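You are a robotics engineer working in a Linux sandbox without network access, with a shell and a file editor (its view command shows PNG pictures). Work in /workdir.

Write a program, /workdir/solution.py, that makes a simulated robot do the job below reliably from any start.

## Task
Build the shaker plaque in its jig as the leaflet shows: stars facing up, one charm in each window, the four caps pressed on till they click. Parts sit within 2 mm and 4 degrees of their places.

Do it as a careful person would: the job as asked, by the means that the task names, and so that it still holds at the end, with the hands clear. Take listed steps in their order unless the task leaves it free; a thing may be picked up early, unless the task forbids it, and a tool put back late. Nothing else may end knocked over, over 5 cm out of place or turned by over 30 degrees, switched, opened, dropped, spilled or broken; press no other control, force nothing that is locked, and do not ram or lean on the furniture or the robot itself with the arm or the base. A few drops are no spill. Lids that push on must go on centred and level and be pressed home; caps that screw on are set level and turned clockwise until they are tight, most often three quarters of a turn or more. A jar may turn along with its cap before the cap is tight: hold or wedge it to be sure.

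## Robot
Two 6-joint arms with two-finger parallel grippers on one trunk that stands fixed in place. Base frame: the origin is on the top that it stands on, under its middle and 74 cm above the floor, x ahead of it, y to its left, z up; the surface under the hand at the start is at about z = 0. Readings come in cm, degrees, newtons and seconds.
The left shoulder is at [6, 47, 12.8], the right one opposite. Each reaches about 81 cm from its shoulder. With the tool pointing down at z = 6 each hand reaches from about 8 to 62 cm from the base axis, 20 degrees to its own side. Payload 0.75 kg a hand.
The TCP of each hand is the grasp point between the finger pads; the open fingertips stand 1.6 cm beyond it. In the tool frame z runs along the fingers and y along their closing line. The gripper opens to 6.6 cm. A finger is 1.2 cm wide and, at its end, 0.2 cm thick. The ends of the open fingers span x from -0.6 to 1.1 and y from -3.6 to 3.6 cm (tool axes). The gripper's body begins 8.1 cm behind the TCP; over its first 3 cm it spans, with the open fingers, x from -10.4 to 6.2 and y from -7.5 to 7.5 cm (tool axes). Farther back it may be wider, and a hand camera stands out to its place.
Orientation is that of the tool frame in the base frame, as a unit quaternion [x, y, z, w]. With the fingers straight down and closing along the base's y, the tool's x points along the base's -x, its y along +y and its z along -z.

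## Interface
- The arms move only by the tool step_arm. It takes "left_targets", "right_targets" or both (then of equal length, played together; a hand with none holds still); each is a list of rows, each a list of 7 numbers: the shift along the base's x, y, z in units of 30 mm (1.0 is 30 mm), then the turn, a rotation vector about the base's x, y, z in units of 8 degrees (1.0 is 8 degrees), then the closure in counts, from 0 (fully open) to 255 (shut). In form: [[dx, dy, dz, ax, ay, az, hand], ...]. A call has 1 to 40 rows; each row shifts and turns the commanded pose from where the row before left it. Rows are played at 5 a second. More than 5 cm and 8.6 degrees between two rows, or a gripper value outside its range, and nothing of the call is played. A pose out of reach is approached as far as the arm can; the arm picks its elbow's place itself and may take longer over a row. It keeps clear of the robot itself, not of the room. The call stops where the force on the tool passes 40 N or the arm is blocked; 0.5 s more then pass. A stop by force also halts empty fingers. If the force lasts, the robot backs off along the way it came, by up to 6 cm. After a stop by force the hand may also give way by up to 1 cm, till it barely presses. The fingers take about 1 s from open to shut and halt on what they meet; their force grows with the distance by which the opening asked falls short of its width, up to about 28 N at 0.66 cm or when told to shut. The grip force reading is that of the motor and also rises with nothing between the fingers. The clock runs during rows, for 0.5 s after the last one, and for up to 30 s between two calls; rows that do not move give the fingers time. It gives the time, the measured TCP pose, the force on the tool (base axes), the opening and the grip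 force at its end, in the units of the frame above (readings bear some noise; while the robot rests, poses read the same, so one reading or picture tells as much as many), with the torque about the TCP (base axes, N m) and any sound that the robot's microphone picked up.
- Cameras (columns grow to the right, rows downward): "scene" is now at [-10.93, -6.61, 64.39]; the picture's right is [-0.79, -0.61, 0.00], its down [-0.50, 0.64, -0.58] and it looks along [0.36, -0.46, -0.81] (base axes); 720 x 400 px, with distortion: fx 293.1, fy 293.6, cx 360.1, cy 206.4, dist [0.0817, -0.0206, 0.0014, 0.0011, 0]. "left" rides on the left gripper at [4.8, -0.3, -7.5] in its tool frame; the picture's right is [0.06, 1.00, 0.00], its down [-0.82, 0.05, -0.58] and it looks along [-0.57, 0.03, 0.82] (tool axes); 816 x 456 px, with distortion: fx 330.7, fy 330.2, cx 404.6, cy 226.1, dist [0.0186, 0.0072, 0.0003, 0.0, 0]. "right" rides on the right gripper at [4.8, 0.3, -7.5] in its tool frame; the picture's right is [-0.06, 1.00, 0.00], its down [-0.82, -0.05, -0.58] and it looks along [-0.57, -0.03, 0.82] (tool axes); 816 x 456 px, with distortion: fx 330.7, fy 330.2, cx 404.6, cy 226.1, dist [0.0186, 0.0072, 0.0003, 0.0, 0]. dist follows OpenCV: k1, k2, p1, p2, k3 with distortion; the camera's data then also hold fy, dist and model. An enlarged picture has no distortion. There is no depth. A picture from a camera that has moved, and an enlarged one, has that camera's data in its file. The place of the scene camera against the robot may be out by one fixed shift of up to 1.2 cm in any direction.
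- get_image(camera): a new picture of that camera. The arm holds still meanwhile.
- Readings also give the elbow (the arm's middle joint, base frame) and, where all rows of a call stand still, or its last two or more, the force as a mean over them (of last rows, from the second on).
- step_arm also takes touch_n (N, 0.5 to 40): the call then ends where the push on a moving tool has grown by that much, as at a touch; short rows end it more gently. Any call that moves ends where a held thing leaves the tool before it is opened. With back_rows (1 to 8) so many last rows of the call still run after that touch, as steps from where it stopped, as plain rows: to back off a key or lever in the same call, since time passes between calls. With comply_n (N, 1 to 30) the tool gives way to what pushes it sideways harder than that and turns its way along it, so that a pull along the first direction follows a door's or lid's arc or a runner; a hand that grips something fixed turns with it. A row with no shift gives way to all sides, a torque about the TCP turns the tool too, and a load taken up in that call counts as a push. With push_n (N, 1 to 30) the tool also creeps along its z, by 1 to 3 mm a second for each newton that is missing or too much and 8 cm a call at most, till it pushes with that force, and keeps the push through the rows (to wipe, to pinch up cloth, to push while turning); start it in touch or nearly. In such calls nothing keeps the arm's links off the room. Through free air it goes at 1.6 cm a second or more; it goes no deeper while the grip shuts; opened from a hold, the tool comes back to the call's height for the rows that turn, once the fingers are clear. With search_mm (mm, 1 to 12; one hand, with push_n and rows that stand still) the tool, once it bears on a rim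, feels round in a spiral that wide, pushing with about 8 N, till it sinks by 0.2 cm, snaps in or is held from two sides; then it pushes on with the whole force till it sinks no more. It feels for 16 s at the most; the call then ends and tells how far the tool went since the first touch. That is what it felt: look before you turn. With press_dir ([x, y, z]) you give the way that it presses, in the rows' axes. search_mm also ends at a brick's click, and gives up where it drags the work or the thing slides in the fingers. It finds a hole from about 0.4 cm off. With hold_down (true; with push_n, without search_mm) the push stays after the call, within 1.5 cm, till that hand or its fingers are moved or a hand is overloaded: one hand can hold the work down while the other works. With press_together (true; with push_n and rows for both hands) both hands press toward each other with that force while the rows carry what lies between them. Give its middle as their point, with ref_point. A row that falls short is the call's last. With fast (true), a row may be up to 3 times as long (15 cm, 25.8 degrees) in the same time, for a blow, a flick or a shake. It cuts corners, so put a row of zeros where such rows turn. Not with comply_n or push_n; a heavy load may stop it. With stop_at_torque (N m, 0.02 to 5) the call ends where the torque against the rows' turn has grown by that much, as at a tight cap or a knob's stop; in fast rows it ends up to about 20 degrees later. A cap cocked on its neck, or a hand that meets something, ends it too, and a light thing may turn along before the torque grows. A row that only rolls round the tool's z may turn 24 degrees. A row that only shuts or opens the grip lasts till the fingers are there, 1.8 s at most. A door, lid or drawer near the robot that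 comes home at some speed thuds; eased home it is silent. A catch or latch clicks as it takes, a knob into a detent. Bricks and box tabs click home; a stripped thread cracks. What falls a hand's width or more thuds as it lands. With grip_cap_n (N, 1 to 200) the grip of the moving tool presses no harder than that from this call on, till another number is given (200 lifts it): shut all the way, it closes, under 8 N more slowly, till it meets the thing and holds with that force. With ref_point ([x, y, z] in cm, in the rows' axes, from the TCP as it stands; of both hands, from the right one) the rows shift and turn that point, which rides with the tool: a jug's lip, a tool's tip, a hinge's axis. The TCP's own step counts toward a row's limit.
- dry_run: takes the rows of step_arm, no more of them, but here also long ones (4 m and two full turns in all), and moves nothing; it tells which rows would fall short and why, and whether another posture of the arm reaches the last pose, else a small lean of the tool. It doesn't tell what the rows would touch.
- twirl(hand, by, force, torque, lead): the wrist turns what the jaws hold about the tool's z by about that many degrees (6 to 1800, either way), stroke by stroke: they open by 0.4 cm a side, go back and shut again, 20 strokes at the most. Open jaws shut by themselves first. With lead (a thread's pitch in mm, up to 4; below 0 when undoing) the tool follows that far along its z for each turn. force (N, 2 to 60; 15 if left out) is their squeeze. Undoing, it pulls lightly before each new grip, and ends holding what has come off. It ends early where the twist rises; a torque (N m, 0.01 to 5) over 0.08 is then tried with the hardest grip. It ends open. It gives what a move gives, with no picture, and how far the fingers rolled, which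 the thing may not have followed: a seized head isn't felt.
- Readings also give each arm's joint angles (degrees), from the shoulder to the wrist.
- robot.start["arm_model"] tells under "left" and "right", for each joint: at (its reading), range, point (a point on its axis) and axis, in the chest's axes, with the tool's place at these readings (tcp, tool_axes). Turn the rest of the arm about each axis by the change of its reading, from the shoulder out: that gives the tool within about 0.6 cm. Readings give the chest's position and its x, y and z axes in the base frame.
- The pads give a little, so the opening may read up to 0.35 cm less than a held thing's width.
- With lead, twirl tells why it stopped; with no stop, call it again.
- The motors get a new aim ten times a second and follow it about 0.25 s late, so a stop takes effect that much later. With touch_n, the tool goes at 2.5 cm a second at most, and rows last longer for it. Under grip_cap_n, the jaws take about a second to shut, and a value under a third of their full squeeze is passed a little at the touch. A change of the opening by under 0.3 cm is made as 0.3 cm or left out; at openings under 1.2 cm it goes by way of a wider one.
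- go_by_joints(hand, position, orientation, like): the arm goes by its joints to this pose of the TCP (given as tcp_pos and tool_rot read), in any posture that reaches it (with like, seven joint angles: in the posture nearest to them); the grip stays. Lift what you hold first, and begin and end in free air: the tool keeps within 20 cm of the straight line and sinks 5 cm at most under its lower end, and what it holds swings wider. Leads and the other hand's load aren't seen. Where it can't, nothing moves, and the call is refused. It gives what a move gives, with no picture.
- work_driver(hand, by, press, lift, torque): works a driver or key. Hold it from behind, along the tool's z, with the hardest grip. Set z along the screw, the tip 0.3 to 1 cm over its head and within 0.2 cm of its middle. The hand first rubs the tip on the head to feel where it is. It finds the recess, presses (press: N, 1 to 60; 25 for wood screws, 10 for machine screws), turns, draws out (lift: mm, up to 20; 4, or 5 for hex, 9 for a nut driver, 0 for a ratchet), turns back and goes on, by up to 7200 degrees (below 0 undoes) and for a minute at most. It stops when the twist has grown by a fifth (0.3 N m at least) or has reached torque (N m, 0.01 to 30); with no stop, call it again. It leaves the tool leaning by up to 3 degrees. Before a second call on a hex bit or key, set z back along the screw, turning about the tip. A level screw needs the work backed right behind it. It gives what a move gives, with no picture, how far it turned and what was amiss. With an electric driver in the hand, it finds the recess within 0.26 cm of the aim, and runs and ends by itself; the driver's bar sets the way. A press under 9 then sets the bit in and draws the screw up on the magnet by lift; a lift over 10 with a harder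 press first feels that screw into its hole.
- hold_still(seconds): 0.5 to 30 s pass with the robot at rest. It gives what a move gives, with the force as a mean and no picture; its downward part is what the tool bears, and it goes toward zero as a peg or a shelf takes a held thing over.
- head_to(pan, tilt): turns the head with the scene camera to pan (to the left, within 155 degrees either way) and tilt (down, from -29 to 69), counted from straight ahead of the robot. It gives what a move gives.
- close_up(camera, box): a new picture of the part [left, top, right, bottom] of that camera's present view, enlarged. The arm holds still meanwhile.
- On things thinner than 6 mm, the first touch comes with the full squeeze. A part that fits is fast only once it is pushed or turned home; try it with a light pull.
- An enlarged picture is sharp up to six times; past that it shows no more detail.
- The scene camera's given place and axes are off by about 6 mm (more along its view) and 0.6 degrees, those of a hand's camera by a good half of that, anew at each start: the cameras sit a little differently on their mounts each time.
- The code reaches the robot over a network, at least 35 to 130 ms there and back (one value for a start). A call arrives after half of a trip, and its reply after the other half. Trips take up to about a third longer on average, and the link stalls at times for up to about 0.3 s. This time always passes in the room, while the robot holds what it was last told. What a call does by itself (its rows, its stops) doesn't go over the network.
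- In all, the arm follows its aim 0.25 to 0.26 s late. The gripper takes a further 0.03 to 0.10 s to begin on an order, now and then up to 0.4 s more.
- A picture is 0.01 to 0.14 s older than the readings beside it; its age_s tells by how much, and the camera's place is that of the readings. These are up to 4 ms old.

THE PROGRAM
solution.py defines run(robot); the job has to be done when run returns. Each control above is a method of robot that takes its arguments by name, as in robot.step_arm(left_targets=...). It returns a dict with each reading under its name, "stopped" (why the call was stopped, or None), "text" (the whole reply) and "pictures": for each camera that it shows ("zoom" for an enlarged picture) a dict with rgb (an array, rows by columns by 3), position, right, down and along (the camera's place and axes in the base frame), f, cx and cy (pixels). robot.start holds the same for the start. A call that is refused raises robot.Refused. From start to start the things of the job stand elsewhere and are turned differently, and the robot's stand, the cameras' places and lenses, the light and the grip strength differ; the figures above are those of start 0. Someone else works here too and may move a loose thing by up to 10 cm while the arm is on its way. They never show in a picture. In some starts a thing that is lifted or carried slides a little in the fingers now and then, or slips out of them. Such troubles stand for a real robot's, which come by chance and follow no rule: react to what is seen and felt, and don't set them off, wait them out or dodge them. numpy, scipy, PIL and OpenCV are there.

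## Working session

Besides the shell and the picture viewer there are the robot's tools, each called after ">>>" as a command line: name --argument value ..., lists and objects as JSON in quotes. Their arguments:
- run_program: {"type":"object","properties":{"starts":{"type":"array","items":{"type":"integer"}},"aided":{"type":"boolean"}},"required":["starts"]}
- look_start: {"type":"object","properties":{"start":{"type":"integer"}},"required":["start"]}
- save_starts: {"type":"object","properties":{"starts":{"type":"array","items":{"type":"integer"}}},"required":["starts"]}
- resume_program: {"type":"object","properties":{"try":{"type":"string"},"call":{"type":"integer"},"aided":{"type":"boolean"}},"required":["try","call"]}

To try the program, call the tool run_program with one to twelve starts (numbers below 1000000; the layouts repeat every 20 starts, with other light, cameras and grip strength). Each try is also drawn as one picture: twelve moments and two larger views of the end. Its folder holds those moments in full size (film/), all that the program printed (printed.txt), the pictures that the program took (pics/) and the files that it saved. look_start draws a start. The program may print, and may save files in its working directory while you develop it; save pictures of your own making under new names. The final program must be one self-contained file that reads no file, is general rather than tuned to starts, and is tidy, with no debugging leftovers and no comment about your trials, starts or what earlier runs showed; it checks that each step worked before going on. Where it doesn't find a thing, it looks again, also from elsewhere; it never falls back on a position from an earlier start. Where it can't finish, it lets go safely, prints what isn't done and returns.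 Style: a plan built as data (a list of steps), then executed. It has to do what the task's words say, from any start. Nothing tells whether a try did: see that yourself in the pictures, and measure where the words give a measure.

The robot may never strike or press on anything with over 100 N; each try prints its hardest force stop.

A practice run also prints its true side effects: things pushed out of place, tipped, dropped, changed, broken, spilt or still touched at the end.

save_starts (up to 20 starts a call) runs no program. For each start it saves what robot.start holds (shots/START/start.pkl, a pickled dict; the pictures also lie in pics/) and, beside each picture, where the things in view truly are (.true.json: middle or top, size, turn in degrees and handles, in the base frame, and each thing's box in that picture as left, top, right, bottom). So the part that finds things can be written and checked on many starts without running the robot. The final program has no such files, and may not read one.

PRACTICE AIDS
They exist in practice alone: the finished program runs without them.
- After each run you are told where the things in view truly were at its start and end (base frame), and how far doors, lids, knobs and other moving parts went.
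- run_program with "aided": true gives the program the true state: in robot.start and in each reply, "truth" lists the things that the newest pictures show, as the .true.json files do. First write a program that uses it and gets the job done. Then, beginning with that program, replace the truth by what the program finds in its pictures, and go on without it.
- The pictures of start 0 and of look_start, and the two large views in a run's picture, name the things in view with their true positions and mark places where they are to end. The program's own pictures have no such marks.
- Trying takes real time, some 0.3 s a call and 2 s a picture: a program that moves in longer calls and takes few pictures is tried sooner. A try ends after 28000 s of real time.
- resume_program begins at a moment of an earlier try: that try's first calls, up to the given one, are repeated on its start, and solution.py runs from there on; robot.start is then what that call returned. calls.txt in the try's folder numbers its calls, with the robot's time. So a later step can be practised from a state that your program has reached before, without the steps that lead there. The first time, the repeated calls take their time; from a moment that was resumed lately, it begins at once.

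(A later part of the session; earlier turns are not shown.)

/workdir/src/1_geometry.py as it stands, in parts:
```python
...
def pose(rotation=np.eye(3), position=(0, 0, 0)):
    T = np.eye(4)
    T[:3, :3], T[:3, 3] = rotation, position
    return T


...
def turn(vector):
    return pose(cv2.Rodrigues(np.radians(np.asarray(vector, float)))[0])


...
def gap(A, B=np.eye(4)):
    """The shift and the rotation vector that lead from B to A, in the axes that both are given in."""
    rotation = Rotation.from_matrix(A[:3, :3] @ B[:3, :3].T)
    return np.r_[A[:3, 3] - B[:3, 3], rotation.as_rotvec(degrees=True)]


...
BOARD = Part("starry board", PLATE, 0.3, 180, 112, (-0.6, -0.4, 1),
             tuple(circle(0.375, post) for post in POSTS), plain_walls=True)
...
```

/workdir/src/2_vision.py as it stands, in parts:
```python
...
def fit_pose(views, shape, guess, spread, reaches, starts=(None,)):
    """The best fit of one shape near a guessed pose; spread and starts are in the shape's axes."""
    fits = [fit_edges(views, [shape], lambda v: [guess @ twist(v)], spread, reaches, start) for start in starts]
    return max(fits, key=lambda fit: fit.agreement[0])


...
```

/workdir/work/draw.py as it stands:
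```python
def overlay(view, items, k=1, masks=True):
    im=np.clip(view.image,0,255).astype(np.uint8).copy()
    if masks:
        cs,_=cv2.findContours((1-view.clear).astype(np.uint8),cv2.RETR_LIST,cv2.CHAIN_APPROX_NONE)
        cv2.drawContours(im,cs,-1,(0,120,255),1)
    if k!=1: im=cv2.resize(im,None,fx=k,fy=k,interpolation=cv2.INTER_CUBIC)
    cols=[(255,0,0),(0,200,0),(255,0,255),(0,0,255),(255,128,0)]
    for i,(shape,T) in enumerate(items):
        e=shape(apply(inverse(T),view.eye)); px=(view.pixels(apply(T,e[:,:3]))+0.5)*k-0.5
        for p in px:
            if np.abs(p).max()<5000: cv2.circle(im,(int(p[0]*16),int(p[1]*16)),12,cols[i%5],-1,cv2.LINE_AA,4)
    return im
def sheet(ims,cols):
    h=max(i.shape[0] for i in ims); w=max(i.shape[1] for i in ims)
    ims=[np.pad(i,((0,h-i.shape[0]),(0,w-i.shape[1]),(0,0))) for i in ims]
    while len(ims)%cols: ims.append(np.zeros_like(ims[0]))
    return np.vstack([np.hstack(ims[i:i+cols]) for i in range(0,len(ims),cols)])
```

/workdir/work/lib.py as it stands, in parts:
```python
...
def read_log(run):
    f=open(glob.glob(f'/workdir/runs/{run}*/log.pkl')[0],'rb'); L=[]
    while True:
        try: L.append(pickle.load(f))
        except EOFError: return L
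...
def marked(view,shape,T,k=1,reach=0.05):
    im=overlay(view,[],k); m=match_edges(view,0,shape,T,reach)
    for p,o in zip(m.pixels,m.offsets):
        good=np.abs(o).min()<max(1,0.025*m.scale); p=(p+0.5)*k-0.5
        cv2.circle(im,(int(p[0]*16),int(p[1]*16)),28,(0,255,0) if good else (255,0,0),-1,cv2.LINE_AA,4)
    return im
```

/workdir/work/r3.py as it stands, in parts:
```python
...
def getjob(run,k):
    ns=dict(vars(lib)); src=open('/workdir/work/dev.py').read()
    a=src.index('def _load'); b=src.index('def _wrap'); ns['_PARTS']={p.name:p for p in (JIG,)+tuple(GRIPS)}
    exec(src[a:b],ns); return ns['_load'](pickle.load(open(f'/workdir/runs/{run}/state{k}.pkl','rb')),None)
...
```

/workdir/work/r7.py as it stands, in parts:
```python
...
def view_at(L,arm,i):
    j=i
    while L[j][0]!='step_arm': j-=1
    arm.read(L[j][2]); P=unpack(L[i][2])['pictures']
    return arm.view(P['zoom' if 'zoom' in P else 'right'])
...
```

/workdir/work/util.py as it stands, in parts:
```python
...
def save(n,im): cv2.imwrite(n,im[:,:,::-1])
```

```bash
cd /workdir; sed -n 400,750p src/4_job.py; cat work/dev.py work/inject.py work/resume.py
```

```text
            slid = [wide.hand @ twist((x, 0, z, 0, pitch, 0)) @ load.held
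                    for x in (-0.5, 0, 0.5) for z in (0, 0.3) for pitch in (-24, -12, -5, 0, 5, 12, 24)]
            fits += [fit_pose(views, part.edges, T, 2 * np.array(spread), reaches) for T in slid]
        fit = max(fits, key=lambda fit: fit.agreement[0] - 0.15 * np.abs(moves(fit)).max() / max(part.radius / 2, 1))
        note("in hand", part.name, fit.agreement, gap(settled(fit), guess), arm.opening)
        if fit.agreement[0] < 0.5:
            raise Setback(f"the {part.name} does not sit right in the fingers")
        load.held = inverse(wide.hand) @ settled(fit)
        return np.linalg.norm(moves(fit)[:, :2], axis=1).max()

    # -- handling parts

    def risk(self, hand, points):
        """A cost for the gripper's points coming near the leaflets or into the jig."""
        return 40 * self.room.intrusion(apply(hand, GRIPPER_BODY)) + 400 * self.plaque.clash(apply(hand, points))

    def choose_grip(self, part, sighting):
        """The grip that the arm can reach and that keeps best clear of other things, or None."""
        arm, place = self.arm, sighting.place
        liked = 45 if part.is_layer else arm.kinematics.bearing(place[:3, 3])
        grips = toppled_grips(place) if part is CAP and is_toppled(place) else GRIPS[part]
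        swept = {width: gripper_points(width, opening) for width, opening in {(g.width, g.opening) for g in grips}}

        def cost(grip):
            hand = place @ grip.hand
            crowding = 0 if part.is_layer else sighting.crowding(hand, grip.width)
            return (grip.cost + abs(wrap(arm.yaw_at(hand) - liked)) + 4 * tilt_of(hand @ FLIP) + 600 * crowding
                    + self.risk(hand, swept[grip.width] if sighting.chart else GRIPPER_BODY))

        from_above = [grip for grip in grips if tilt_of(place @ grip.hand @ FLIP) < 52]
        grip = next((grip for grip in sorted(from_above, key=cost) if arm.may_go(place @ grip.hand)), None)
        if grip: note("grip", arm.yaw_at(place @ grip.hand), tilt_of(place @ grip.hand @ FLIP), grip.width, "cost", cost(grip), "clash", self.plaque.clash(apply(place @ grip.hand, swept[grip.width])))
        return grip

    def pick(self, part, sighting):
        arm = self.arm
        grip = self.choose_grip(part, sighting)
        if grip is None:
            raise Setback(f"the {part.name} is out of reach")
        place = sighting.place
        above = arm.lifted(place @ grip.hand @ shift(z=-3 if part.is_layer else -2.5))
        arm.travel(above, min(arm.goal[2, 3], TRAVEL_HEIGHT + 1))
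        if not part.is_layer:
            place = self.look_again(part).place
            if np.abs(gap(place, sighting.place)[:3]).max() > 1 or np.abs(gap(place, sighting.place)[3:]).max() > 25:
                raise Setback(f"the {part.name} has moved")
        hand = place @ grip.hand
        if grip in ACROSS:
            hand = shift(z=-np.clip(hand[2, 3] - self.plaque.ground(hand[None, :3, 3], 1.5)[0] - 0.1, 0, 0.3)) @ hand
        hand = shift(z=min(self.plaque.clash(apply(hand, gripper_points(grip.width, grip.opening))), 0.2)) @ hand
        arm.set_opening(grip.opening)
        arm.settle(arm.over(hand, 0.9 if part is SPACER or is_toppled(place) else 0.6), 0.1, 3 * part.is_layer)
        arm.sink_to(hand[2, 3])
        note("at grip", gap(arm.hand, hand))
        arm.set_opening(0, 6)
        note("shut", arm.opening, arm.squeeze, gap(arm.hand, hand))
        if abs(arm.opening + 0.1 - grip.width) > 0.35:
            raise Setback(f"the fingers did not take hold of the {part.name}")
        held = inverse(arm.hand) @ place
        held[1, 3] = inverse(grip.hand)[1, 3]
        self.load = Load(part, grip, held, self.leads[part].pop(0))
        lowest = apply(place, part.corners())[:, 2].min()
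        arm.rise(arm.goal[2, 3] + max(CARRY_HEIGHT - lowest, 1.5), speed=6)

    def carry(self, place, height, yaw):
        """Brings the load over a place. Returns the place, turned so that the hand's yaw comes near this one."""
        arm, load = self.arm, self.load
        points = gripper_points(load.grip.width, load.grip.width + 1.2)

        def cost(place):
            hand = place @ inverse(load.held)
            return abs(wrap(arm.yaw_at(hand) - yaw)) + self.risk(hand, points if load.part is CAP else GRIPPER_BODY)

        places = sorted((place @ turn((0, 0, angle)) for angle in range(0, 360, load.part.symmetry or 15)), key=cost)
        place = next((T for T in places if arm.may_go(T @ inverse(load.held))), None)
        if place is None:
            raise Setback(f"the {load.part.name} cannot be placed from this grip")
        arm.travel(shift(z=height) @ place @ inverse(load.held), arm.goal[2, 3])
        self.in_hand()
        return place

    def line_up(self, place, clearance, tolerance):
        """Holds the load still over a place, and makes sure that it has not slid meanwhile."""
        arm, load = self.arm, self.load
        for _ in range(4):
            if tilt_of(arm.hand @ load.held) > 20:
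                break
            arm.settle(arm.over(place @ inverse(load.held), clearance), tolerance, 7 * load.part.is_layer)
            if self.in_hand() < tolerance + 0.03:
                return
        raise Setback(f"the {load.part.name} does not hold steady in the fingers")

    def lower(self, z):
        """Sinks until the load's underside is at this height. Returns how far above it the load stays."""
        arm = self.arm
        return arm.sink_to(arm.hand[2, 3] + z - (arm.hand @ self.load.held)[2, 3])

    def release(self, place, room, height):
        """Lets go of the load at a place, at first opening by this much only, and rises to a height."""
        arm, load = self.arm, self.load
        self.load = None
        self.leads[load.part].insert(0, place)
        arm.set_opening(load.grip.width + room, 5)
        arm.rise(height, speed=6)
        arm.set_opening(FULL_OPENING)

    def set_down(self):
        """Puts a layer back, and a small part on the bare table, as upright as the wrist allows."""
        arm, load = self.arm, self.load
        points = gripper_points(load.grip.width, load.grip.opening)
        if load.part.is_layer:
            place = aligned(load.part, level(load.origin), arm.hand @ load.held)
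            if distance(place, self.plaque.jig) < 8:
                place = flat(*place[:2, 3], POST_TOP, yaw_of(place))
            hand = shift(z=0.05) @ place @ inverse(load.held)
        else:
            bulk = np.vstack([points, apply(load.held, load.part.corners())])
            hands = [pointing_down(self.room.spare_place(), yaw, lean) for yaw in ROUND for lean in range(-24, 49, 6)]
            hands = [shift(z=0.1 - apply(T, bulk)[:, 2].min()) @ T for T in hands]
            hands.sort(key=lambda T: 5 * tilt_of(T @ load.held) + tilt_of(T @ FLIP) + self.risk(T, points)
                       + 0.2 * abs(arm.yaw_at(T) - arm.yaw_at(arm.goal)))
            hand = next(filter(arm.may_go, hands), hands[0])
        note("set down", hand[:3, 3], arm.yaw_at(hand), tilt_of(hand @ FLIP), tilt_of(hand @ load.held))
        arm.rise(CARRY_HEIGHT + 1.5, speed=4)
        arm.travel(shift(z=2) @ hand, CARRY_HEIGHT + 1.5)
        arm.settle(arm.over(hand, 0.5), 0.25)
        arm.sink_to(hand[2, 3])
        place = hand @ load.held
        self.release(place if load.part.is_layer else shift(*hand[:2, 3]), 1.6, TRAVEL_HEIGHT)

    def recover(self):
        """Sets down what the fingers hold, and lifts the open hand clear."""
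        arm, load = self.arm, self.load
        arm.play([arm.aim] * 3)
        if load and arm.opening > 0.5:
            self.set_down()
        elif load:
            place = level(arm.hand @ load.held)
            below = self.plaque.ground(place[None, :3, 3], 1.5 if load.part.is_layer else 0)[0]
            place[2, 3] = min(place[2, 3], POST_TOP) if below and load.part.is_layer else below
            self.leads[load.part].insert(0, place)
            self.load = None
        arm.set_opening(min(arm.opening + 1.2, FULL_OPENING) if arm.opening > 0.5 else 0)
        arm.rise(TRAVEL_HEIGHT)
        arm.set_opening(FULL_OPENING)

    # -- the leaflet's steps

    def lay(self, layer):
        """Threads a layer onto the posts, unless it has fallen into place."""
        arm, plaque = self.arm, self.plaque
        yaw = 0 if layer is SPACER else 90
        self.look_at_posts(yaw)
        sighting = self.find(layer)
        if not plaque.is_seated(layer, sighting):
            self.pick(layer, sighting)
            self.thread(yaw)
            arm.travel(viewpoint(layer, plaque.seat(layer), yaw), TRAVEL_HEIGHT)
            if not plaque.is_seated(layer, self.look_again(layer)):
                raise Setback(f"the {layer.name} does not lie flat")
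        plaque.layers.append(layer)

    def thread(self, yaw):
        arm, load = self.arm, self.load
        layer, seat = load.part, self.plaque.seat(load.part)
        entry = self.carry(self.plaque.back @ shift(z=POST_TOP - 0.1), 1.3, yaw)
        self.line_up(entry, 0.45, 0.06)
        short = self.lower(entry[2, 3] - 0.35)
        note("entered", short, gap(arm.hand @ load.held, entry), arm.force)
        if short > 0.3:
            raise Setback(f"the {layer.name} did not go over the posts")
        fingertips = inverse(load.held)[2, 3]
        lowest = seat[2, 3] + max(0.05 - fingertips, 0.1)
        arm.move(shift(z=lowest - entry[2, 3]) @ entry @ inverse(load.held), speed=2.5)
        self.in_hand()
        miss = gap(aligned(layer, arm.hand @ load.held, seat), seat)
        note("down", miss, arm.force)
        if np.abs(miss[:2]).max() > 0.4 or miss[2] > 0.9 or np.abs(miss[3:]).max() > 3:
            raise Setback(f"the {layer.name} did not slide down the posts")
        self.release(seat, 1.2, TRAVEL_HEIGHT)

    def put_in(self, charm):
        """Puts a charm into the middle of its window."""
        window = self.plaque.seat(SPACER) @ shift(CHARMS[charm])
        sighting = self.find(charm)
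        if distance(sighting.place, window) > 2 or sighting.place[2, 3] > self.plaque.top - 0.2:
            self.pick(charm, sighting)
            self.drop_into(window)
            sighting = self.look_again(charm)
        for _ in range(5):
            window = self.plaque.seated_pose(SPACER, sighting.views) @ shift(CHARMS[charm])
            place, window = sighting.place, aligned(charm, window, sighting.place)
            miss = gap(place, window)
            note("placed", miss, truth_near(place, "charm"))
            if np.linalg.norm(miss[:2]) > 2 or miss[2] > SPACER.height - 0.2:
                raise Setback(f"the {charm.name} is not in its window")
            lies_flat = miss[2] < 0.3 and tilt_of(place) < 8
            if lies_flat and np.linalg.norm(miss[:2]) < 0.16 and abs(miss[5]) < 3:
                return
            self.slide(charm, place, window)
            sighting = self.look_again(charm)
        if not lies_flat:
            raise Setback(f"the {charm.name} does not lie flat in its window")
        print(f"The {charm.name} lies in its window, but off the middle.")

    def drop_into(self, window):
        arm, load = self.arm, self.load
        place = self.carry(window, 3.6, arm.yaw_at(arm.goal))
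        views = self.look_past_load(apply(window, raised(rectangle(7, 7), SPACER.height)))
        place = self.plaque.seated_pose(SPACER, views) @ inverse(self.plaque.seat(SPACER)) @ place
        fingertips = inverse(load.held)[2, 3] - tip_drop(tilt_of(load.held @ FLIP))
        over = shift(z=SPACER.height - 0.05 - fingertips) @ place
        for tolerance in (0.08, 0.1, 0.12, np.inf):
            self.line_up(over, 0.85, 0.06)
            self.lower(over[2, 3])
            note("at window", gap(arm.hand @ load.held, place), arm.force)
            if distance(arm.hand @ load.held, place) < tolerance:
                break
            arm.sink(-1.1)
        self.release(place, 0.5, self.plaque.top + 3)

    def slide(self, charm, place, target):
        """Slides a charm to a target with the shut fingertips on its top."""
        arm = self.arm
        top = apply(place, (0, 0, charm.height))
        turning = np.clip(wrap(yaw_of(target) - yaw_of(place)), -60, 60)
        hand = pointing_down(top + (0, 0, tip_drop(tilt_of(place))), arm.kinematics.bearing(top) - turning / 2)
        arm.travel(shift(z=2.5) @ hand, TRAVEL_HEIGHT)
        arm.set_opening(0, 6)
        arm.settle(arm.over(hand, 0.5), 0.12)
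        arm.sink_to(hand[2, 3] - 0.15)
        arm.sink(PUSH[0])
        arm.drag(flat(*target[:2, 3], 0, turning) @ shift(*-apply(place, (0, 0, charm.height / 2))[:2]))
        arm.sink(-1)
        self.leads[charm][0] = target
        arm.rise(self.plaque.top + 3)
        arm.set_opening(FULL_OPENING)

    def cap_post(self, index):
        """Puts a cap on a post and presses it home."""
        seat = self.plaque.back @ shift(*POSTS[index], self.plaque.top)

        def is_on_post(place):
            return distance(place, seat) < 0.5 and place[2, 3] < POST_TOP - 0.2 and tilt_of(place) < 15

        sighting = self.find(CAP)
        if not is_on_post(sighting.place):
            self.pick(CAP, self.stand_up(sighting))
            self.fit_cap(index)
            sighting = self.look_again(CAP)
            if not is_on_post(sighting.place):
                raise Setback("the cap did not stay on the post")
        self.press_home(flat(*sighting.place[:2, 3], seat[2, 3], 0))
        self.plaque.caps.append(self.leads[CAP].pop(0))
        self.clicks_before = self.arm.clicks

    def stand_up(self, sighting):
        """Stands a toppled cap on its open end."""
        for _ in range(5):
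            if not is_toppled(sighting.place):
                return sighting
            self.pick(CAP, sighting)
            self.set_down()
            sighting = self.find(CAP)
        raise Setback("the cap does not stand up")

    def fit_cap(self, index):
        arm, load, plaque = self.arm, self.load, self.plaque
        for _ in range(3):
            tip = self.carry(plaque.back @ shift(*POSTS[index], POST_TOP), 3.2, arm.yaw_at(arm.goal))
            views = self.look_past_load(apply(tip, raised(circle(0.8), -0.3)))
            entry = aligned(CAP, plaque.post_tip(index, views), tip)
            self.line_up(entry, 0.4, 0.035)
            short = self.lower(entry[2, 3] - 0.35)
            note("entered", short, gap(arm.hand @ load.held, entry), arm.force, truth_near(entry))
            if short < 0.2 and self.in_hand() < 0.15:
                break
            arm.sink(-1.2)
        else:
            raise Setback("the cap did not go over the post")
        self.clicks_before = arm.clicks
        arm.press((5, 10))
        self.release(entry @ shift(z=plaque.top + 0.15 - POST_TOP), 1.2, TRAVEL_HEIGHT)

    def press_home(self, place):
        """Presses a cap with the shut fingers until it clicks."""
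        arm = self.arm
        if arm.clicks == self.clicks_before:
            top = pointing_down(apply(place, (0, 0, CAP.height + 0.2)), arm.yaw_at(arm.goal))
            arm.travel(shift(z=1.5) @ top, TRAVEL_HEIGHT)
            arm.set_opening(0, 6)
            arm.settle(arm.over(top, 0.4), 0.12)
            arm.sink(0.45)
            arm.press((8, 14, 19, 23, 27, 31, 35))
            arm.rise(TRAVEL_HEIGHT)
            arm.set_opening(FULL_OPENING)
        note("cap", arm.clicks - self.clicks_before, truth_near(place))
        if arm.clicks == self.clicks_before:
            raise Setback("the cap did not click")

    # -- running the plan

    def attempt(self, step, arguments):
        """Carries out a step, starting it anew after a setback. Returns whether it is done."""
        for _ in range(ATTEMPTS):
            try:
                step(self, *arguments)
                return True
            except (Setback, self.robot.Refused) as trouble:
                print(f"Setback: {trouble}")
                note("SETBACK", trouble)
            for _ in range(3):
                try:
                    self.recover()
                    break
                except (Setback, self.robot.Refused) as trouble:
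                    print(f"Setback while letting go: {trouble}")
                    note("SETBACK in recover", trouble)
        return False


PUSH = [0.2]
PLAN = [
    ("clear the view", Job.clear_view),
    ("survey the table", Job.survey),
    ("calibrate the arm", Job.calibrate),
    ("lay the starry board", Job.lay, BOARD),
    ("lay the spacer frame", Job.lay, SPACER),
    *[(f"put in the {charm.name}", Job.put_in, charm) for charm in CHARMS],
    ("lay the clear pane", Job.lay, PANE),
    ("lay the front frame", Job.lay, FRONT),
    *[(f"press on cap {index + 1}", Job.cap_post, index) for index in range(len(POSTS))],
]


def run(robot):
    job = Job(robot)
    for index, (_, step, *arguments) in enumerate(PLAN):
        if not job.attempt(step, arguments):
            print("Not done: " + "; ".join(name for name, *_ in PLAN[index:]) + ".")
            break
    else:
        print("The plaque is built.")
    job.attempt(Job.park, ())


# ================================================================ development trailer
import pickle as _pickle, os as _os, time as _time, traceback as _tb
np.set_printoptions(precision=2, suppress=True, linewidth=200)
_LOG, _NOTES, _STATE = [], open("notes.txt", "w"), {"pic": 0, "t": 0}
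def note(*a):
    print(len(_LOG), f"{_STATE['t']:.0f}s", *[f"{x:.2f}" if isinstance(x, float) else x for x in a], file=_NOTES, flush=True)
def truth_near(T, name="cap"):
    tr = _STATE.get("truth") or []
    tr = tr["things"] if isinstance(tr, dict) else tr
    c = [t for t in tr if name in t["name"]]
    if not c: return None
    t = min(c, key=lambda t: np.hypot(*(np.array(t["centre"][:2]) - T[:2, 3])))
    return np.array(t["centre"]), {k: v for k, v in t.items() if "tilt" in k}
def _pack(r):
    r = dict(r)
    if r.get("pictures"):
        r["pictures"] = {k: dict(p, rgb=cv2.imencode(".png", np.asarray(p["rgb"]), [cv2.IMWRITE_PNG_COMPRESSION, 1])[1]) for k, p in r["pictures"].items()}
    return r
class _Spy:
    def __init__(s, robot):
        s._r, s.start, s.Refused = robot, robot.start, robot.Refused
        s._f = open("log.pkl", "wb"); _pickle.dump(("start", {}, _pack(robot.start)), s._f)
    def __getattr__(s, name):
        def call(**k):
            r = getattr(s._r, name)(**k)
            _LOG.append(name); _pickle.dump((name, k, _pack(r)), s._f); s._f.flush()
            _STATE["t"] = r.get("time_s", _STATE["t"])
            if r.get("truth"): _STATE["truth"] = r["truth"]
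            if r.get("stopped"): note("STOPPED", r["stopped"])
            if r.get("heard"): note("SOUND", r["heard"])
            if name == "step_arm" and ("reach" in r["text"][:400] or "short" in r["text"][:400]): note("TEXT", r["text"][:200])
            return r
        return call
_PARTS = {p.name: p for p in (JIG, BOARD, SPACER, PANE, FRONT, STAR, HEART, DISC, CAP)}
class _P(_pickle.Pickler):
    def persistent_id(s, o):
        if isinstance(o, Part): return "part:" + o.name
        if isinstance(o, _Spy): return "robot"
        if isinstance(o, type) and o.__module__ == Job.__module__: return "class:" + o.__name__
def _dump(o):
    if isinstance(o, Part): return ("part", o.name)
    if isinstance(o, _Spy): return ("robot",)
    if type(o).__module__ == Job.__module__: return ("obj", type(o).__name__, _dump(vars(o)))
    if isinstance(o, dict): return ("dict", [(_dump(k), _dump(v)) for k, v in o.items() if not (isinstance(k, str) and k == "pictures")])
    if isinstance(o, (list, tuple, set)): return ("seq", type(o), [_dump(v) for v in o])
    return ("raw", o)
def _load(d, robot):
    if d[0] == "part": return _PARTS[d[1]]
    if d[0] == "robot": return robot
    if d[0] == "obj":
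        o = object.__new__(globals()[d[1]]); vars(o).update(_load(d[2], robot)); return o
    if d[0] == "dict": return {_load(k, robot): _load(v, robot) for k, v in d[1]}
    if d[0] == "seq": return d[1](_load(v, robot) for v in d[2])
    return d[1]
def _wrap(k, step):
    def wrapped(job, *a):
        if not _os.path.exists(f"state{k}.pkl"): _pickle.dump(_dump(job), open(f"state{k}.pkl", "wb"))
        note("=====", k, step.__name__, *[getattr(x, "name", x) for x in a], "t", _STATE["t"])
        return step(job, *a)
    wrapped.__name__, wrapped.__doc__ = step.__name__, step.__doc__
    return wrapped
PLAN[:] = [(name, _wrap(k, step), *a) for k, (name, step, *a) in enumerate(PLAN)]
_run = run
def run(robot):
    try:
        _run(_Spy(robot))
    except Exception:
        note(_tb.format_exc()); raise

# drops the load on purpose, to practise the recoveries
_INJ = {"left": None, "seen": {}}
_CFG = eval(open("/workdir/work/inject.txt").read())
_m = re.search(r"start(\d+)", _os.getcwd())
_START = int(_m.group(1)) if _m else -1
note("cwd", _os.getcwd(), _START)
_RNG = np.random.default_rng(_START + 1 + _CFG.get("seed", 0))
_play0, _pick0 = Arm.play, Job.pick
def _pick(self, part, sighting):
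    key = (part.name, len(self.plaque.caps))
    n = _INJ["seen"][key] = _INJ["seen"].get(key, 0) + 1
    _INJ["job"], _INJ["left"] = self, None
    kind = "layer" if part.is_layer else "cap" if part is CAP else "charm"
    if _START >= _CFG["from"] or _START < 0:
        if n <= _CFG[kind][0]: _INJ["left"] = int(_RNG.integers(*_CFG[kind][1:]))
    return _pick0(self, part, sighting)
def _play(self, aims, closures=None):
    job = _INJ.get("job")
    if job and job.load and _INJ["left"] is not None:
        if _INJ["left"] < len(aims):
            k = max(_INJ["left"], 1); _INJ["left"] = None
            c = 255 * max(1 - (self.opening + 0.55) / 6.6, 0)
            a = list(aims[:k + 2]); a += [a[-1]] * (k + 4 - len(a))
            _play0(self, a, [self.closure] * k + [c] * (len(a) - k))
            _play0(self, [self.aim] * 4, [255] * 4)
            note("INJECTED", job.load.part.name, (self.hand @ job.load.held)[:3, 3], self.opening)
            raise Setback("injected slip")
        _INJ["left"] -= len(aims)
    return _play0(self, aims, closures)
Arm.play, Job.pick = _play, _pick
_measure0 = Job.measure
def _measure(self, part, guess):
    s = _measure0(self, part, guess)
    word = {"starry board": "starry", "spacer frame": "spacer", "clear pane": "pane", "teal front frame": "teal", "cap": "press cap"}.get(part.name, part.name)
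    if s is None or tilt_of(s.place) > 2 or distance(s.place, guess) > 1: note("   truth", truth_near(s.place if s else guess, word))
    return s
Job.measure = _measure

_RUN, _STEP, _END = open("/workdir/work/resume.txt").read().split()
PLAN[:] = PLAN[int(_STEP):int(_END)]
def Job(robot, _J=Job):
    globals()["Job"] = _J
    return _load(_pickle.load(open(f"/workdir/runs/{_RUN}/state{_STEP}.pkl", "rb")), robot)
```

```bash
cd /workdir; cat work/n.sh; cat work/lib.py work/r3.py work/r7.py; ls runs/017_start1014; grep -n "=====\|SETBACK\|INJECTED" runs/017_start1014/notes.txt | cut -c1-200
```

```text
#!/bin/bash
# n.sh RUN FROMCALL TOCALL : notes without the settle tries
awk -v a=$2 -v b=$3 '$1>=a && $1<=b' /workdir/runs/$1/notes.txt | grep -v "^[0-9]* [0-9]*s    try" | sed "s/np.float64//g; s/array//g; s/Grip(width=[0-9.]*, depth=[0-9.()]*, /(/; s/centre=.*cost=[0-9.]*//; s/; the commanded pose.*//; s/  */ /g" | cut -c1-${4:-150}
"""Loads the src files into one namespace, with overlay helpers."""
import sys, glob, json, pickle, os
sys.path.insert(0,'/workdir/work')
_src=''.join(open(f).read()+'\n' for f in sorted(glob.glob('/workdir/src/[0-9]_*.py')))
exec(compile(_src,'sol','exec'))
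exec(open('/workdir/work/draw.py').read())
from util import load, save
class FakeRobot:
    def __init__(s,start): s.start=start
def start_of(n): return pickle.load(open(f'/workdir/shots/{n%20}/start.pkl','rb'))
np.set_printoptions(precision=2,suppress=True,linewidth=200)
def note(*a):
    if VERBOSE[0]: print(CUR[0],*[f"{x:.2f}" if isinstance(x,float) else x for x in a])
def truth_near(*a): return None
VERBOSE=[True]; CUR=[0]
def unpack(r):
    r=dict(r)
    if r.get('pictures'): r['pictures']={k:dict(p,rgb=cv2.imdecode(p['rgb'],1)) for k,p in r['pictures'].items()}
    return r
def read_log(run):
    f=open(glob.glob(f'/workdir/runs/{run}*/log.pkl')[0],'rb'); L=[]
    while True:
        try: L.append(pickle.load(f))
        except EOFError: return L
class End(BaseException): pass
class Replay:
    """Gives back the recorded replies; skips or repeats moves so as to stay in step with the pictures."""
    class Refused(Exception): pass
    def __init__(s,run,stop=10**9): s.L=read_log(run); s.start=unpack(s.L[0][2]); s.i=0; s.stop=stop; s.last=s.start
    def __getattr__(s,name):
        def call(**k):
            pic=name in('get_image','close_up')
            j=s.i+1
            if pic:
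                while j<len(s.L) and s.L[j][0]!=name: j+=1
            elif j<len(s.L) and s.L[j][0] in('get_image','close_up'): return s.last
            if j>=len(s.L) or j>s.stop: raise End
            s.i=CUR[0]=j; r=unpack(s.L[j][2])
            if not pic: s.last=r
            return r
        return call
FITS=[]
_fe=fit_edges
def fit_edges(views,shapes,place,spread,reaches,start=None):
    f=_fe(views,shapes,place,spread,reaches,start)
    if KEEP[0](CUR[0]):
        frozen=[[ (lambda e,E=sh(apply(inverse(T),v.eye)):E) for sh,T in zip(shapes,f.poses)] for v in views]
        FITS.append((CUR[0],views,frozen,f))
    return f
KEEP=[lambda i:False]
def show(name='a.png',cols=2,last=True,k=1):
    F=FITS
    if last: F=list({(f[0],len(f[2][0]),len(f[2][0][0](0))//60):f for f in FITS}.values())
    ims=[]
    for i,views,fr,f in F:
        for v,sh in zip(views,fr):
            im=overlay(v,list(zip(sh,f.poses)),k); cv2.putText(im,f'{i} {f.agreement}',(5,20),0,0.7,(255,255,0),2); ims.append(im)
    save('/workdir/work/'+name,sheet(ims,cols)); print(len(ims),'views')
def replay(run_,stop=10**9,keep=None,aid=False):
    if keep: KEEP[0]=lambda i:i in keep
    r=Replay(run_,stop)
    if aid and '_aid' not in globals():
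        globals()['_STATE']={}; exec(open('/workdir/work/aid.py').read(),globals())
    try: run(r)
    except End: pass
    return r
def marked(view,shape,T,k=1,reach=0.05):
    im=overlay(view,[],k); m=match_edges(view,0,shape,T,reach)
    for p,o in zip(m.pixels,m.offsets):
        good=np.abs(o).min()<max(1,0.025*m.scale); p=(p+0.5)*k-0.5
        cv2.circle(im,(int(p[0]*16),int(p[1]*16)),28,(0,255,0) if good else (255,0,0),-1,cv2.LINE_AA,4)
    return im
from lib import *
import lib
VERBOSE[0]=False
def getjob(run,k):
    ns=dict(vars(lib)); src=open('/workdir/work/dev.py').read()
    a=src.index('def _load'); b=src.index('def _wrap'); ns['_PARTS']={p.name:p for p in (JIG,)+tuple(GRIPS)}
    exec(src[a:b],ns); return ns['_load'](pickle.load(open(f'/workdir/runs/{run}/state{k}.pkl','rb')),None)
if __name__=='__main__':
  for run in ('015_start101','015_start102','015_start117'):
    L=read_log(run); job=getjob(run,10); arm=job.arm
    N=[l.split() for l in open(f'/workdir/runs/{run}/notes.txt')]
    idx=None
    for l in N:
        if len(l)>4 and l[2]=='=====': idx=int(l[5]) if l[4]=='fit_cap' else None; seen=[]
        if idx is None or len(l)<4: continue
        if l[2]=='refine' or (l[2:4]==['in','hand'] and len(seen)==1):
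            i=int(l[0]); j=i
            while L[j][0]!='step_arm': j-=1
            arm.read(L[j][2])
            V=[arm.view(unpack(L[m][2])['pictures'][c]) for m,c in ((i-1,'right'),(i,'zoom'))]
            for v in V: v.cover(apply(v.hand@inverse(GRIPS[CAP][0].hand),CAP.corners()),0.15)
            G=job.back@shift(z=3.6)
            f=fit_pose(V,FRONT.edges,G,(0.2,0.2,0.1,0.2,0.2,0.4),(0.4,0.25,0.12,0.06))
            seen.append((apply(f.poses[0],(*POSTS[idx],1.1)),f.agreement[0]))
            if len(seen)==2: print(run[-3:],i,idx,round(arm.yaw_at(arm.hand)),seen[0][0],seen[1][0]-seen[0][0],round(seen[0][1],2),round(seen[1][1],2))
from r3 import *
def view_at(L,arm,i):
    j=i
    while L[j][0]!='step_arm': j-=1
    arm.read(L[j][2]); P=unpack(L[i][2])['pictures']
    return arm.view(P['zoom' if 'zoom' in P else 'right'])
if __name__=='__main__':
    ims=[]
    for run,calls in (('016_start104',(227,)),('016_start108',(194,201)),('016_start101',())):
        L=read_log(run); job=getjob(run,7); arm=job.arm
        for i in calls:
            ims.append(overlay(view_at(L,arm,i),[]))
    L=read_log('016_start104'); job=getjob('016_start104',7); ims.append(overlay(view_at(L,job.arm,221),[]))
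    save('a.png',sheet(ims,2))
calls.txt
film
film.png
log.pkl
notes.txt
pics
printed.txt
solution.py
state0.pkl
state1.pkl
state10.pkl
state2.pkl
state3.pkl
state4.pkl
state5.pkl
state6.pkl
state7.pkl
state8.pkl
state9.pkl
2:0 0s ===== 0 clear_view t 0
3:1 2s ===== 1 survey t 1.80
12:7 3s ===== 2 calibrate t 3.20
21:21 33s ===== 3 lay starry board t 33.10
35:45 79s INJECTED starry board [ 27.71 -24.34   5.13] 0.00
36:45 79s SETBACK injected slip
37:49 86s ===== 3 lay starry board t 85.80
48:63 117s SETBACK the fingers did not take hold of the starry board
49:67 128s ===== 3 lay starry board t 128.20
60:81 160s SETBACK the fingers did not take hold of the starry board
61:85 171s ===== 3 lay starry board t 170.80
86:121 229s ===== 4 lay spacer frame t 229.00
100:146 273s INJECTED spacer frame [ 27.91 -25.02   6.09] 0.00
101:146 273s SETBACK injected slip
102:150 279s ===== 4 lay spacer frame t 279.20
110:160 288s ===== 5 put_in star charm t 287.60
122:184 321s INJECTED star charm [ 28.29 -20.95   4.59] 0.00
123:184 321s SETBACK injected slip
124:188 327s ===== 5 put_in star charm t 326.80
190:290 484s ===== 6 put_in heart charm t 484.30
203:315 522s INJECTED heart charm [ 28.14 -24.47   4.14] 0.00
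204:315 522s SETBACK injected slip
205:319 528s ===== 6 put_in heart charm t 528.40
255:390 633s ===== 7 put_in disc charm t 633.00
267:413 666s INJECTED disc charm [ 27.96 -28.37   4.07] 0.00
268:413 666s SETBACK injected slip
269:417 672s ===== 7 put_in disc charm t 672.30
320:485 773s ===== 8 lay clear pane t 773.00
336:512 818s INJECTED clear pane [ 27.8  -24.27   5.05] 0.00
337:512 818s SETBACK injected slip
338:516 825s ===== 8 lay clear pane t 824.80
344:523 829s ===== 9 lay teal front frame t 828.80
356:546 867s INJECTED teal front frame [ 28.04 -24.94   6.13] 0.00
357:546 867s SETBACK injected slip
358:550 873s ===== 9 lay teal front frame t 873.30
364:557 877s ===== 10 cap_post 0 t 877.00
```

```bash
cd /workdir; work/n.sh 017_start1014 45 121 190; work/n.sh 017_start1014 188 290 170
```

```text
45 79s INJECTED starry board [ 27.71 -24.34 5.13] 0.00
45 79s SETBACK injected slip
49 86s ===== 3 lay starry board t 85.80
53 88s posts [0.91 0.47] [-0.08 -0.01 0.01 0.15 0.15 -0.03 -0.02 -0.02 0.08]
54 88s grip 90.08 0.00 5.00 cost 45.08 clash 0
56 90s measure starry board 0.72 [0.78] 20 [ 27.85 -25.74 4.2 ] 89.79 16.30
56 90s truth (([ 28. , -23.2, 3.6]), {'tilt': 9})
56 90s laid [ 0.13 -1.33 2.19 -9.44 13.55 -1.35]
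57 90s grip 87.58 16.30 5.00 cost 107.77 clash 0
62 105s at grip [-0.04 0.01 -0.05 0.03 -0.17 -0.02]
63 117s shut 1.94 27.90 [ 0.29 -0.06 0.36 -0.02 -0.6 -1.56]
63 117s SETBACK the fingers did not take hold of the starry board
67 128s ===== 3 lay starry board t 128.20
71 130s posts [0.91 0.45] [-0.07 -0.02 0.02 0.11 0.13 -0.02 0. -0.03 0.34]
72 130s grip 89.79 0.00 5.00 cost 44.79 clash 0
74 132s measure starry board 0.72 [0.73] 3 [ 27.77 -24.33 3.82] 90.08 18.23
74 132s truth (([ 28. , -23.2, 3.6]), {'tilt': 10})
74 132s laid [ 0.07 0.11 1.8 -9.9 -15.28 1.07]
75 132s grip 92.79 18.23 5.00 cost 120.70 clash 0
80 147s at grip [-0.09 0.05 -0.08 0.15 0.12 0.33]
81 160s shut 2.31 33.10 [-0.4 0.21 0.18 -0.39 0.31 2.18]
81 160s SETBACK the fingers did not take hold of the starry board
85 171s ===== 3 lay starry board t 170.80
89 173s posts [0.92 0.46] [-0.06 -0. 0.03 0.11 0.17 -0.05 -0.03 0.02 -0.05]
90 173s grip 90.08 0.00 5.00 cost 45.08 clash 0
92 175s measure starry board 0.75 [0.86] 3 [ 27.8 -24.36 3.45] 89.62 10.17
92 175s truth (([ 28. , -23.1, 3.6]), {'tilt': 10})
92 175s laid [ 0.04 0.05 1.42 -10.32 -0.43 -0.24]
93 175s grip 89.72 10.17 5.00 cost 85.39 clash 0
99 193s at grip [ 0.03 0.07 0.06 0.17 -0.05 0.07]
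100 196s shut 4.88 32.40 [ 0.03 0.06 0.06 0.17 -0.05 0.07]
105 199s in hand starry board [0.94] [-0. 0.04 0.03 0.53 0.38 0.14] 4.88
112 216s in hand starry board [0.95] [ 0. -0. 0. -0.03 -0.03 -0.06] 4.88
113 219s entered 0.04 [-0.1 -0.04 -0.31 -0.54 0.31 -0.13] [ 0.2 -0.8 0.4]
116 221s in hand starry board [0.88] [-0. 0. 0.01 -0.1 0. -0. ] 4.88
116 221s down [ 0.09 0.16 0.52 -0.13 -0.17 -0.21] [0.9 1. 2.2]
121 229s measure starry board 0.87 [0.85] 2 [ 27.85 -24.31 2.04] 89.72 0.11
121 229s laid [ 0.08 0.1 0.01 -0.17 0.11 -0.18]
121 229s tint -0.17664695
121 229s ===== 4 lay spacer frame t 229.00
188 327s ===== 5 put_in star charm t 326.80
189 327s grip 54.71 0.00 2.25 cost 5.25 clash 0.45
192 328s measure star charm 0.88 [0.97] 24 [ 28.38 -20.66 2.87] 58.02 27.80
192 328s truth (([ 28.2, -19.6, 3.1]), {'tilt': 28})
192 328s seated [0.98] [-0.07 0.05 -0. 0.03 -0. -0.04]
192 328s placed [ 0.6 -0.33 0.54 0.32 -27.6 0.97] (([ 28.2, -19.6, 3.1]), {'tilt': 28})
199 345s drag [-0.38 0.35 0. 0. -0. -4.24] [0. 0. 0. 0. 0. 0.] [-1.8 -2.1 9.4] 3.77
200 346s drag [-0.15 0.1 0. 0. -0. -1.41] [-0.26 0.24 0. 0. 0. -2.87] [-1.5 -1.7 5.8] 3.67
201 347s drag [-0.02 0.01 0. 0. -0. -0.38] [-0.36 0.3 0. 0. 0. -3.86] [-0.1 0.3 1.9] 3.58
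207 355s measure star charm 0.87 [0.93] 17 [ 28.27 -20.68 2.86] 52.28 26.50
207 355s truth (([ 28.1, -19.5, 3.1]), {'tilt': 26})
207 355s seated [0.9] [-0.05 0.07 -0.01 0.01 0.02 -0.16]
207 355s placed [ 0.47 -0.33 0.54 -1.54 -26.27 -4.22] (([ 28.1, -19.5, 3.1]), {'tilt': 26})
214 373s drag [-0.27 0.3 0. -0. 0. 1.39] [0. 0. 0. 0. 0. 0.] [ 0.4 -0.7 4. ] 3.76
215 374s drag [-0.21 0.17 0. 0. 0. 1.13] [-0.19 0.21 0. 0. 0. 0.98] [-0.8 -1.1 4.2] 3.69
216 374s drag [-0.09 0.03 0. 0. 0. 0.21] [-0.33 0.33 0. 0. 0. 1.77] [-1. -1.4 4.5] 3.61
217 375s drag [-0.07 0.05 0. 0. 0. -0.05] [-0.39 0.35 0. 0. 0. 1.91] [0. 0. 3.2] 3.60
218 376s drag [ 0.03 -0. 0. 0. 0. -0.15] [-0.45 0.39 0. 0. 0. 1.88] [1.1 0.5 2.1] 3.54
224 385s measure star charm 0.86 [0.95] 2 [ 28.13 -20.69 2.38] 44.01 0.12
224 385s seated [0.92] [-0.03 0.09 0.01 0.03 0.02 -0.14]
224 385s placed [ 0.3 -0.32 0.03 0.11 0.18 -9.68] (([ 28.1, -19.6, 2.8]), {'tilt': 0})
231 401s drag [-0.3 0.33 0. -0. 0. 9.68] [0. 0. 0. 0. 0. 0.] [-0.9 -1.6 8.6] 3.21
232 402s drag [-0.34 0.33 0. 0. 0. 3.87] [-0.21 0.23 0. 0. 0. 6.77] [-1.5 -3.2 9.7] 3.21
233 403s drag [-0.34 0.35 0. 0. 0. 1.42] [-0.45 0.46 0. 0. 0. 9.49] [ 0.8 -3.7 10. ] 3.23
234 404s drag [-0.34 0.32 0. 0. 0. 0.64] [-0.68 0.71 0. 0. 0. 10.48] [-0.4 -5.2 10.1] 3.23
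235 404s drag [-0.09 -0.03 0. 0. 0. -0.38] [-0.92 0.93 0. 0. 0. 10.93] [ 2. -3.8 8.7] 3.21
236 405s drag [-0.08 -0.05 0. 0. 0. -0.28] [-0.99 0.91 0. 0. 0. 10.66] [ 2.8 -4.5 8.5] 3.21
237 406s drag [-0.07 -0.05 0. 0. 0. -0.28] [-1.05 0.88 0. 0. 0. 10.46] [ 1.6 -3.5 8.1] 3.21
238 407s drag [-0.06 -0.05 0. 0. 0. -0.28] [-1.1 0.84 0. 0. 0. 10.26] [ 2.9 -2.2 9.4] 3.21
239 408s drag [-0.05 -0.06 0. 0. 0. -0.13] [-1.14 0.8 0. 0. 0. 10.06] [ 4. -0.9 9.2] 3.21
240 409s drag [-0.04 -0.06 0. 0. 0. -0.13] [-1.18 0.76 0. 0. 0. 9.97] [ 3.7 -1.1 9.7] 3.21
241 410s drag [-0.03 -0.08 0. 0. 0. 0.48] [-1.21 0.72 0. 0. 0. 9.88] [4.7 0.3 8.1] 3.21
242 411s drag [-0.02 -0.07 0. 0. 0. 0.38] [-1.22 0.66 0. 0. 0. 10.22] [5.4 0.9 7.4] 3.21
249 420s measure star charm 0.85 [0.98] 2 [ 27.72 -20.32 2.38] 45.54 0.26
249 420s seated [0.94] [-0.07 0.04 -0.01 0.01 0.02 0.05]
249 420s placed [-0.04 0.01 0.05 0.11 0.17 -8.33] (([ 27.7, -19.2, 2.8]), {'tilt': 0})
257 440s drag [ 0.03 -0.02 0. -0. 0. 8.33] [0. 0. 0. 0. 0. 0.] [-3.2 -4.9 12.5] 3.24
258 441s drag [-0.02 -0.01 0. 0. 0. 3.1 ] [ 0.02 -0.01 0. 0. 0. 5.83] [-2.9 -2.7 7.9] 3.25
259 442s drag [-0.05 -0.01 0. 0. 0. 0.89] [ 0.01 -0.02 0. 0. 0. 8. ] [-2.1 -2.9 8.2] 3.23
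260 443s drag [-0.06 -0.01 0. -0. 0. 0.44] [-0.03 -0.03 0. 0. 0. 8.62] [-2.2 -3.9 8. ] 3.23
261 444s drag [-0.07 -0.01 0. 0. 0. 0.38] [-0.07 -0.04 0. 0. 0. 8.93] [-1.1 -3.3 7.5] 3.23
262 444s drag [-0.07 -0.01 0. 0. 0. 0.02] [-0.12 -0.04 0. 0. 0. 9.19] [-1.9 -2.7 8. ] 3.23
263 446s drag [-0.07 -0.02 0. 0. 0. -0.14] [-0.17 -0.05 0. 0. 0. 9.2 ] [-0.6 -1.6 9.7] 3.22
264 446s drag [-0.07 -0.02 0. 0. 0. -0.14] [-0.22 -0.06 0. 0. 0. 9.11] [ 0.6 -1.8 10. ] 3.22
265 447s drag [-0.07 -0.02 0. 0. 0. -0.14] [-0.27 -0.07 0. 0. 0. 9.01] [ 1.3 0.2 11.2] 3.22
266 448s drag [-0.07 -0.01 0. 0. 0. -0.14] [-0.32 -0.08 0. 0. 0. 8.92] [ 0.5 0.1 10. ] 3.22
267 449s drag [-0.07 -0.02 0. 0. 0. -0.24] [-0.37 -0.09 0. 0. 0. 8.82] [ 2.5 2.6 11.3] 3.22
268 450s drag [-0.07 -0.02 0. -0. 0. -0.11] [-0.42 -0.1 0. 0. 0. 8.66] [ 2.9 1.3 10.8] 3.22
275 459s measure star charm 0.86 [0.98] 2 [ 27.76 -20.32 2.38] 47.24 0.11
275 459s seated [0.95] [-0.06 0.07 -0.02 0.01 0.02 0.07]
275 459s placed [-0.03 0.03 0.06 0.11 0.17 -6.65] (([ 27.8, -19.2, 2.8]), {'tilt': 0})
282 475s drag [ 0.03 -0.02 0. -0. 0. 6.65] [0. 0. 0. 0. 0. 0.] [-1. -1.5 6.5] 3.22
283 476s drag [-0. -0. 0. 0. 0. 2.75] [ 0.02 -0.01 0. 0. 0. 4.66] [-0.1 -2.2 6.2] 3.22
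284 477s drag [-0.01 0.01 0. 0. 0. 0.8 ] [ 0.02 -0.01 0. 0. 0. 6.58] [ 0. -1.5 8. ] 3.22
290 484s measure star charm 0.86 [0.98] 2 [ 27.74 -20.3 2.36] 47.35 0.12
290 484s ===== 6 put_in heart charm t 484.30
```

```bash
cd /workdir/work; cat draw.py | head -40; cat > q1.py <<'E'
from r7 import *
run='017_start1014'; L=read_log(run); job=getjob(run,3); arm=job.arm
ims=[]
for i,(p,r) in ((56,((27.85,-25.74,4.2),(-9.44,13.55,-1.35))),(74,((27.77,-24.33,3.82),(-9.9,-15.28,1.07))),(92,((27.8,-24.36,3.45),(-10.32,-0.43,-0.24)))):
    v=view_at(L,arm,i)
    seat=job.plaque.seat(BOARD)
    T=pose(turn((-10,0,0))[:3,:3]@seat[:3,:3],(27.8,-24.36,3.45))
    f=fit_pose([v],BOARD.edges,T,(0.4,0.4,0.5,9,9,6),(0.5,0.3,0.15,0.08,0.04))
    print(i,f.agreement,f.poses[0][:3,3],gap(f.poses[0],seat))
    ims.append(marked(v,BOARD.edges,f.poses[0]))
save('a.png',sheet(ims,2))
E
python q1.py
```

```text
def overlay(view, items, k=1, masks=True):
    im=np.clip(view.image,0,255).astype(np.uint8).copy()
    if masks:
        cs,_=cv2.findContours((1-view.clear).astype(np.uint8),cv2.RETR_LIST,cv2.CHAIN_APPROX_NONE)
        cv2.drawContours(im,cs,-1,(0,120,255),1)
    if k!=1: im=cv2.resize(im,None,fx=k,fy=k,interpolation=cv2.INTER_CUBIC)
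    cols=[(255,0,0),(0,200,0),(255,0,255),(0,0,255),(255,128,0)]
    for i,(shape,T) in enumerate(items):
        e=shape(apply(inverse(T),view.eye)); px=(view.pixels(apply(T,e[:,:3]))+0.5)*k-0.5
        for p in px:
            if np.abs(p).max()<5000: cv2.circle(im,(int(p[0]*16),int(p[1]*16)),12,cols[i%5],-1,cv2.LINE_AA,4)
    return im
def sheet(ims,cols):
    h=max(i.shape[0] for i in ims); w=max(i.shape[1] for i in ims)
    ims=[np.pad(i,((0,h-i.shape[0]),(0,w-i.shape[1]),(0,0))) for i in ims]
    while len(ims)%cols: ims.append(np.zeros_like(ims[0]))
    return np.vstack([np.hstack(ims[i:i+cols]) for i in range(0,len(ims),cols)])
56 [0.86] [ 27.84 -24.42   3.47] [ 0.09  0.08  1.47 -9.3  -0.34 -0.18]
74 [0.86] [ 27.83 -24.43   3.44] [  0.08   0.07   1.44 -10.22  -0.69   0.12]
92 [0.87] [ 27.81 -24.37   3.45] [  0.06   0.13   1.45 -10.17  -0.55  -0.34]
```

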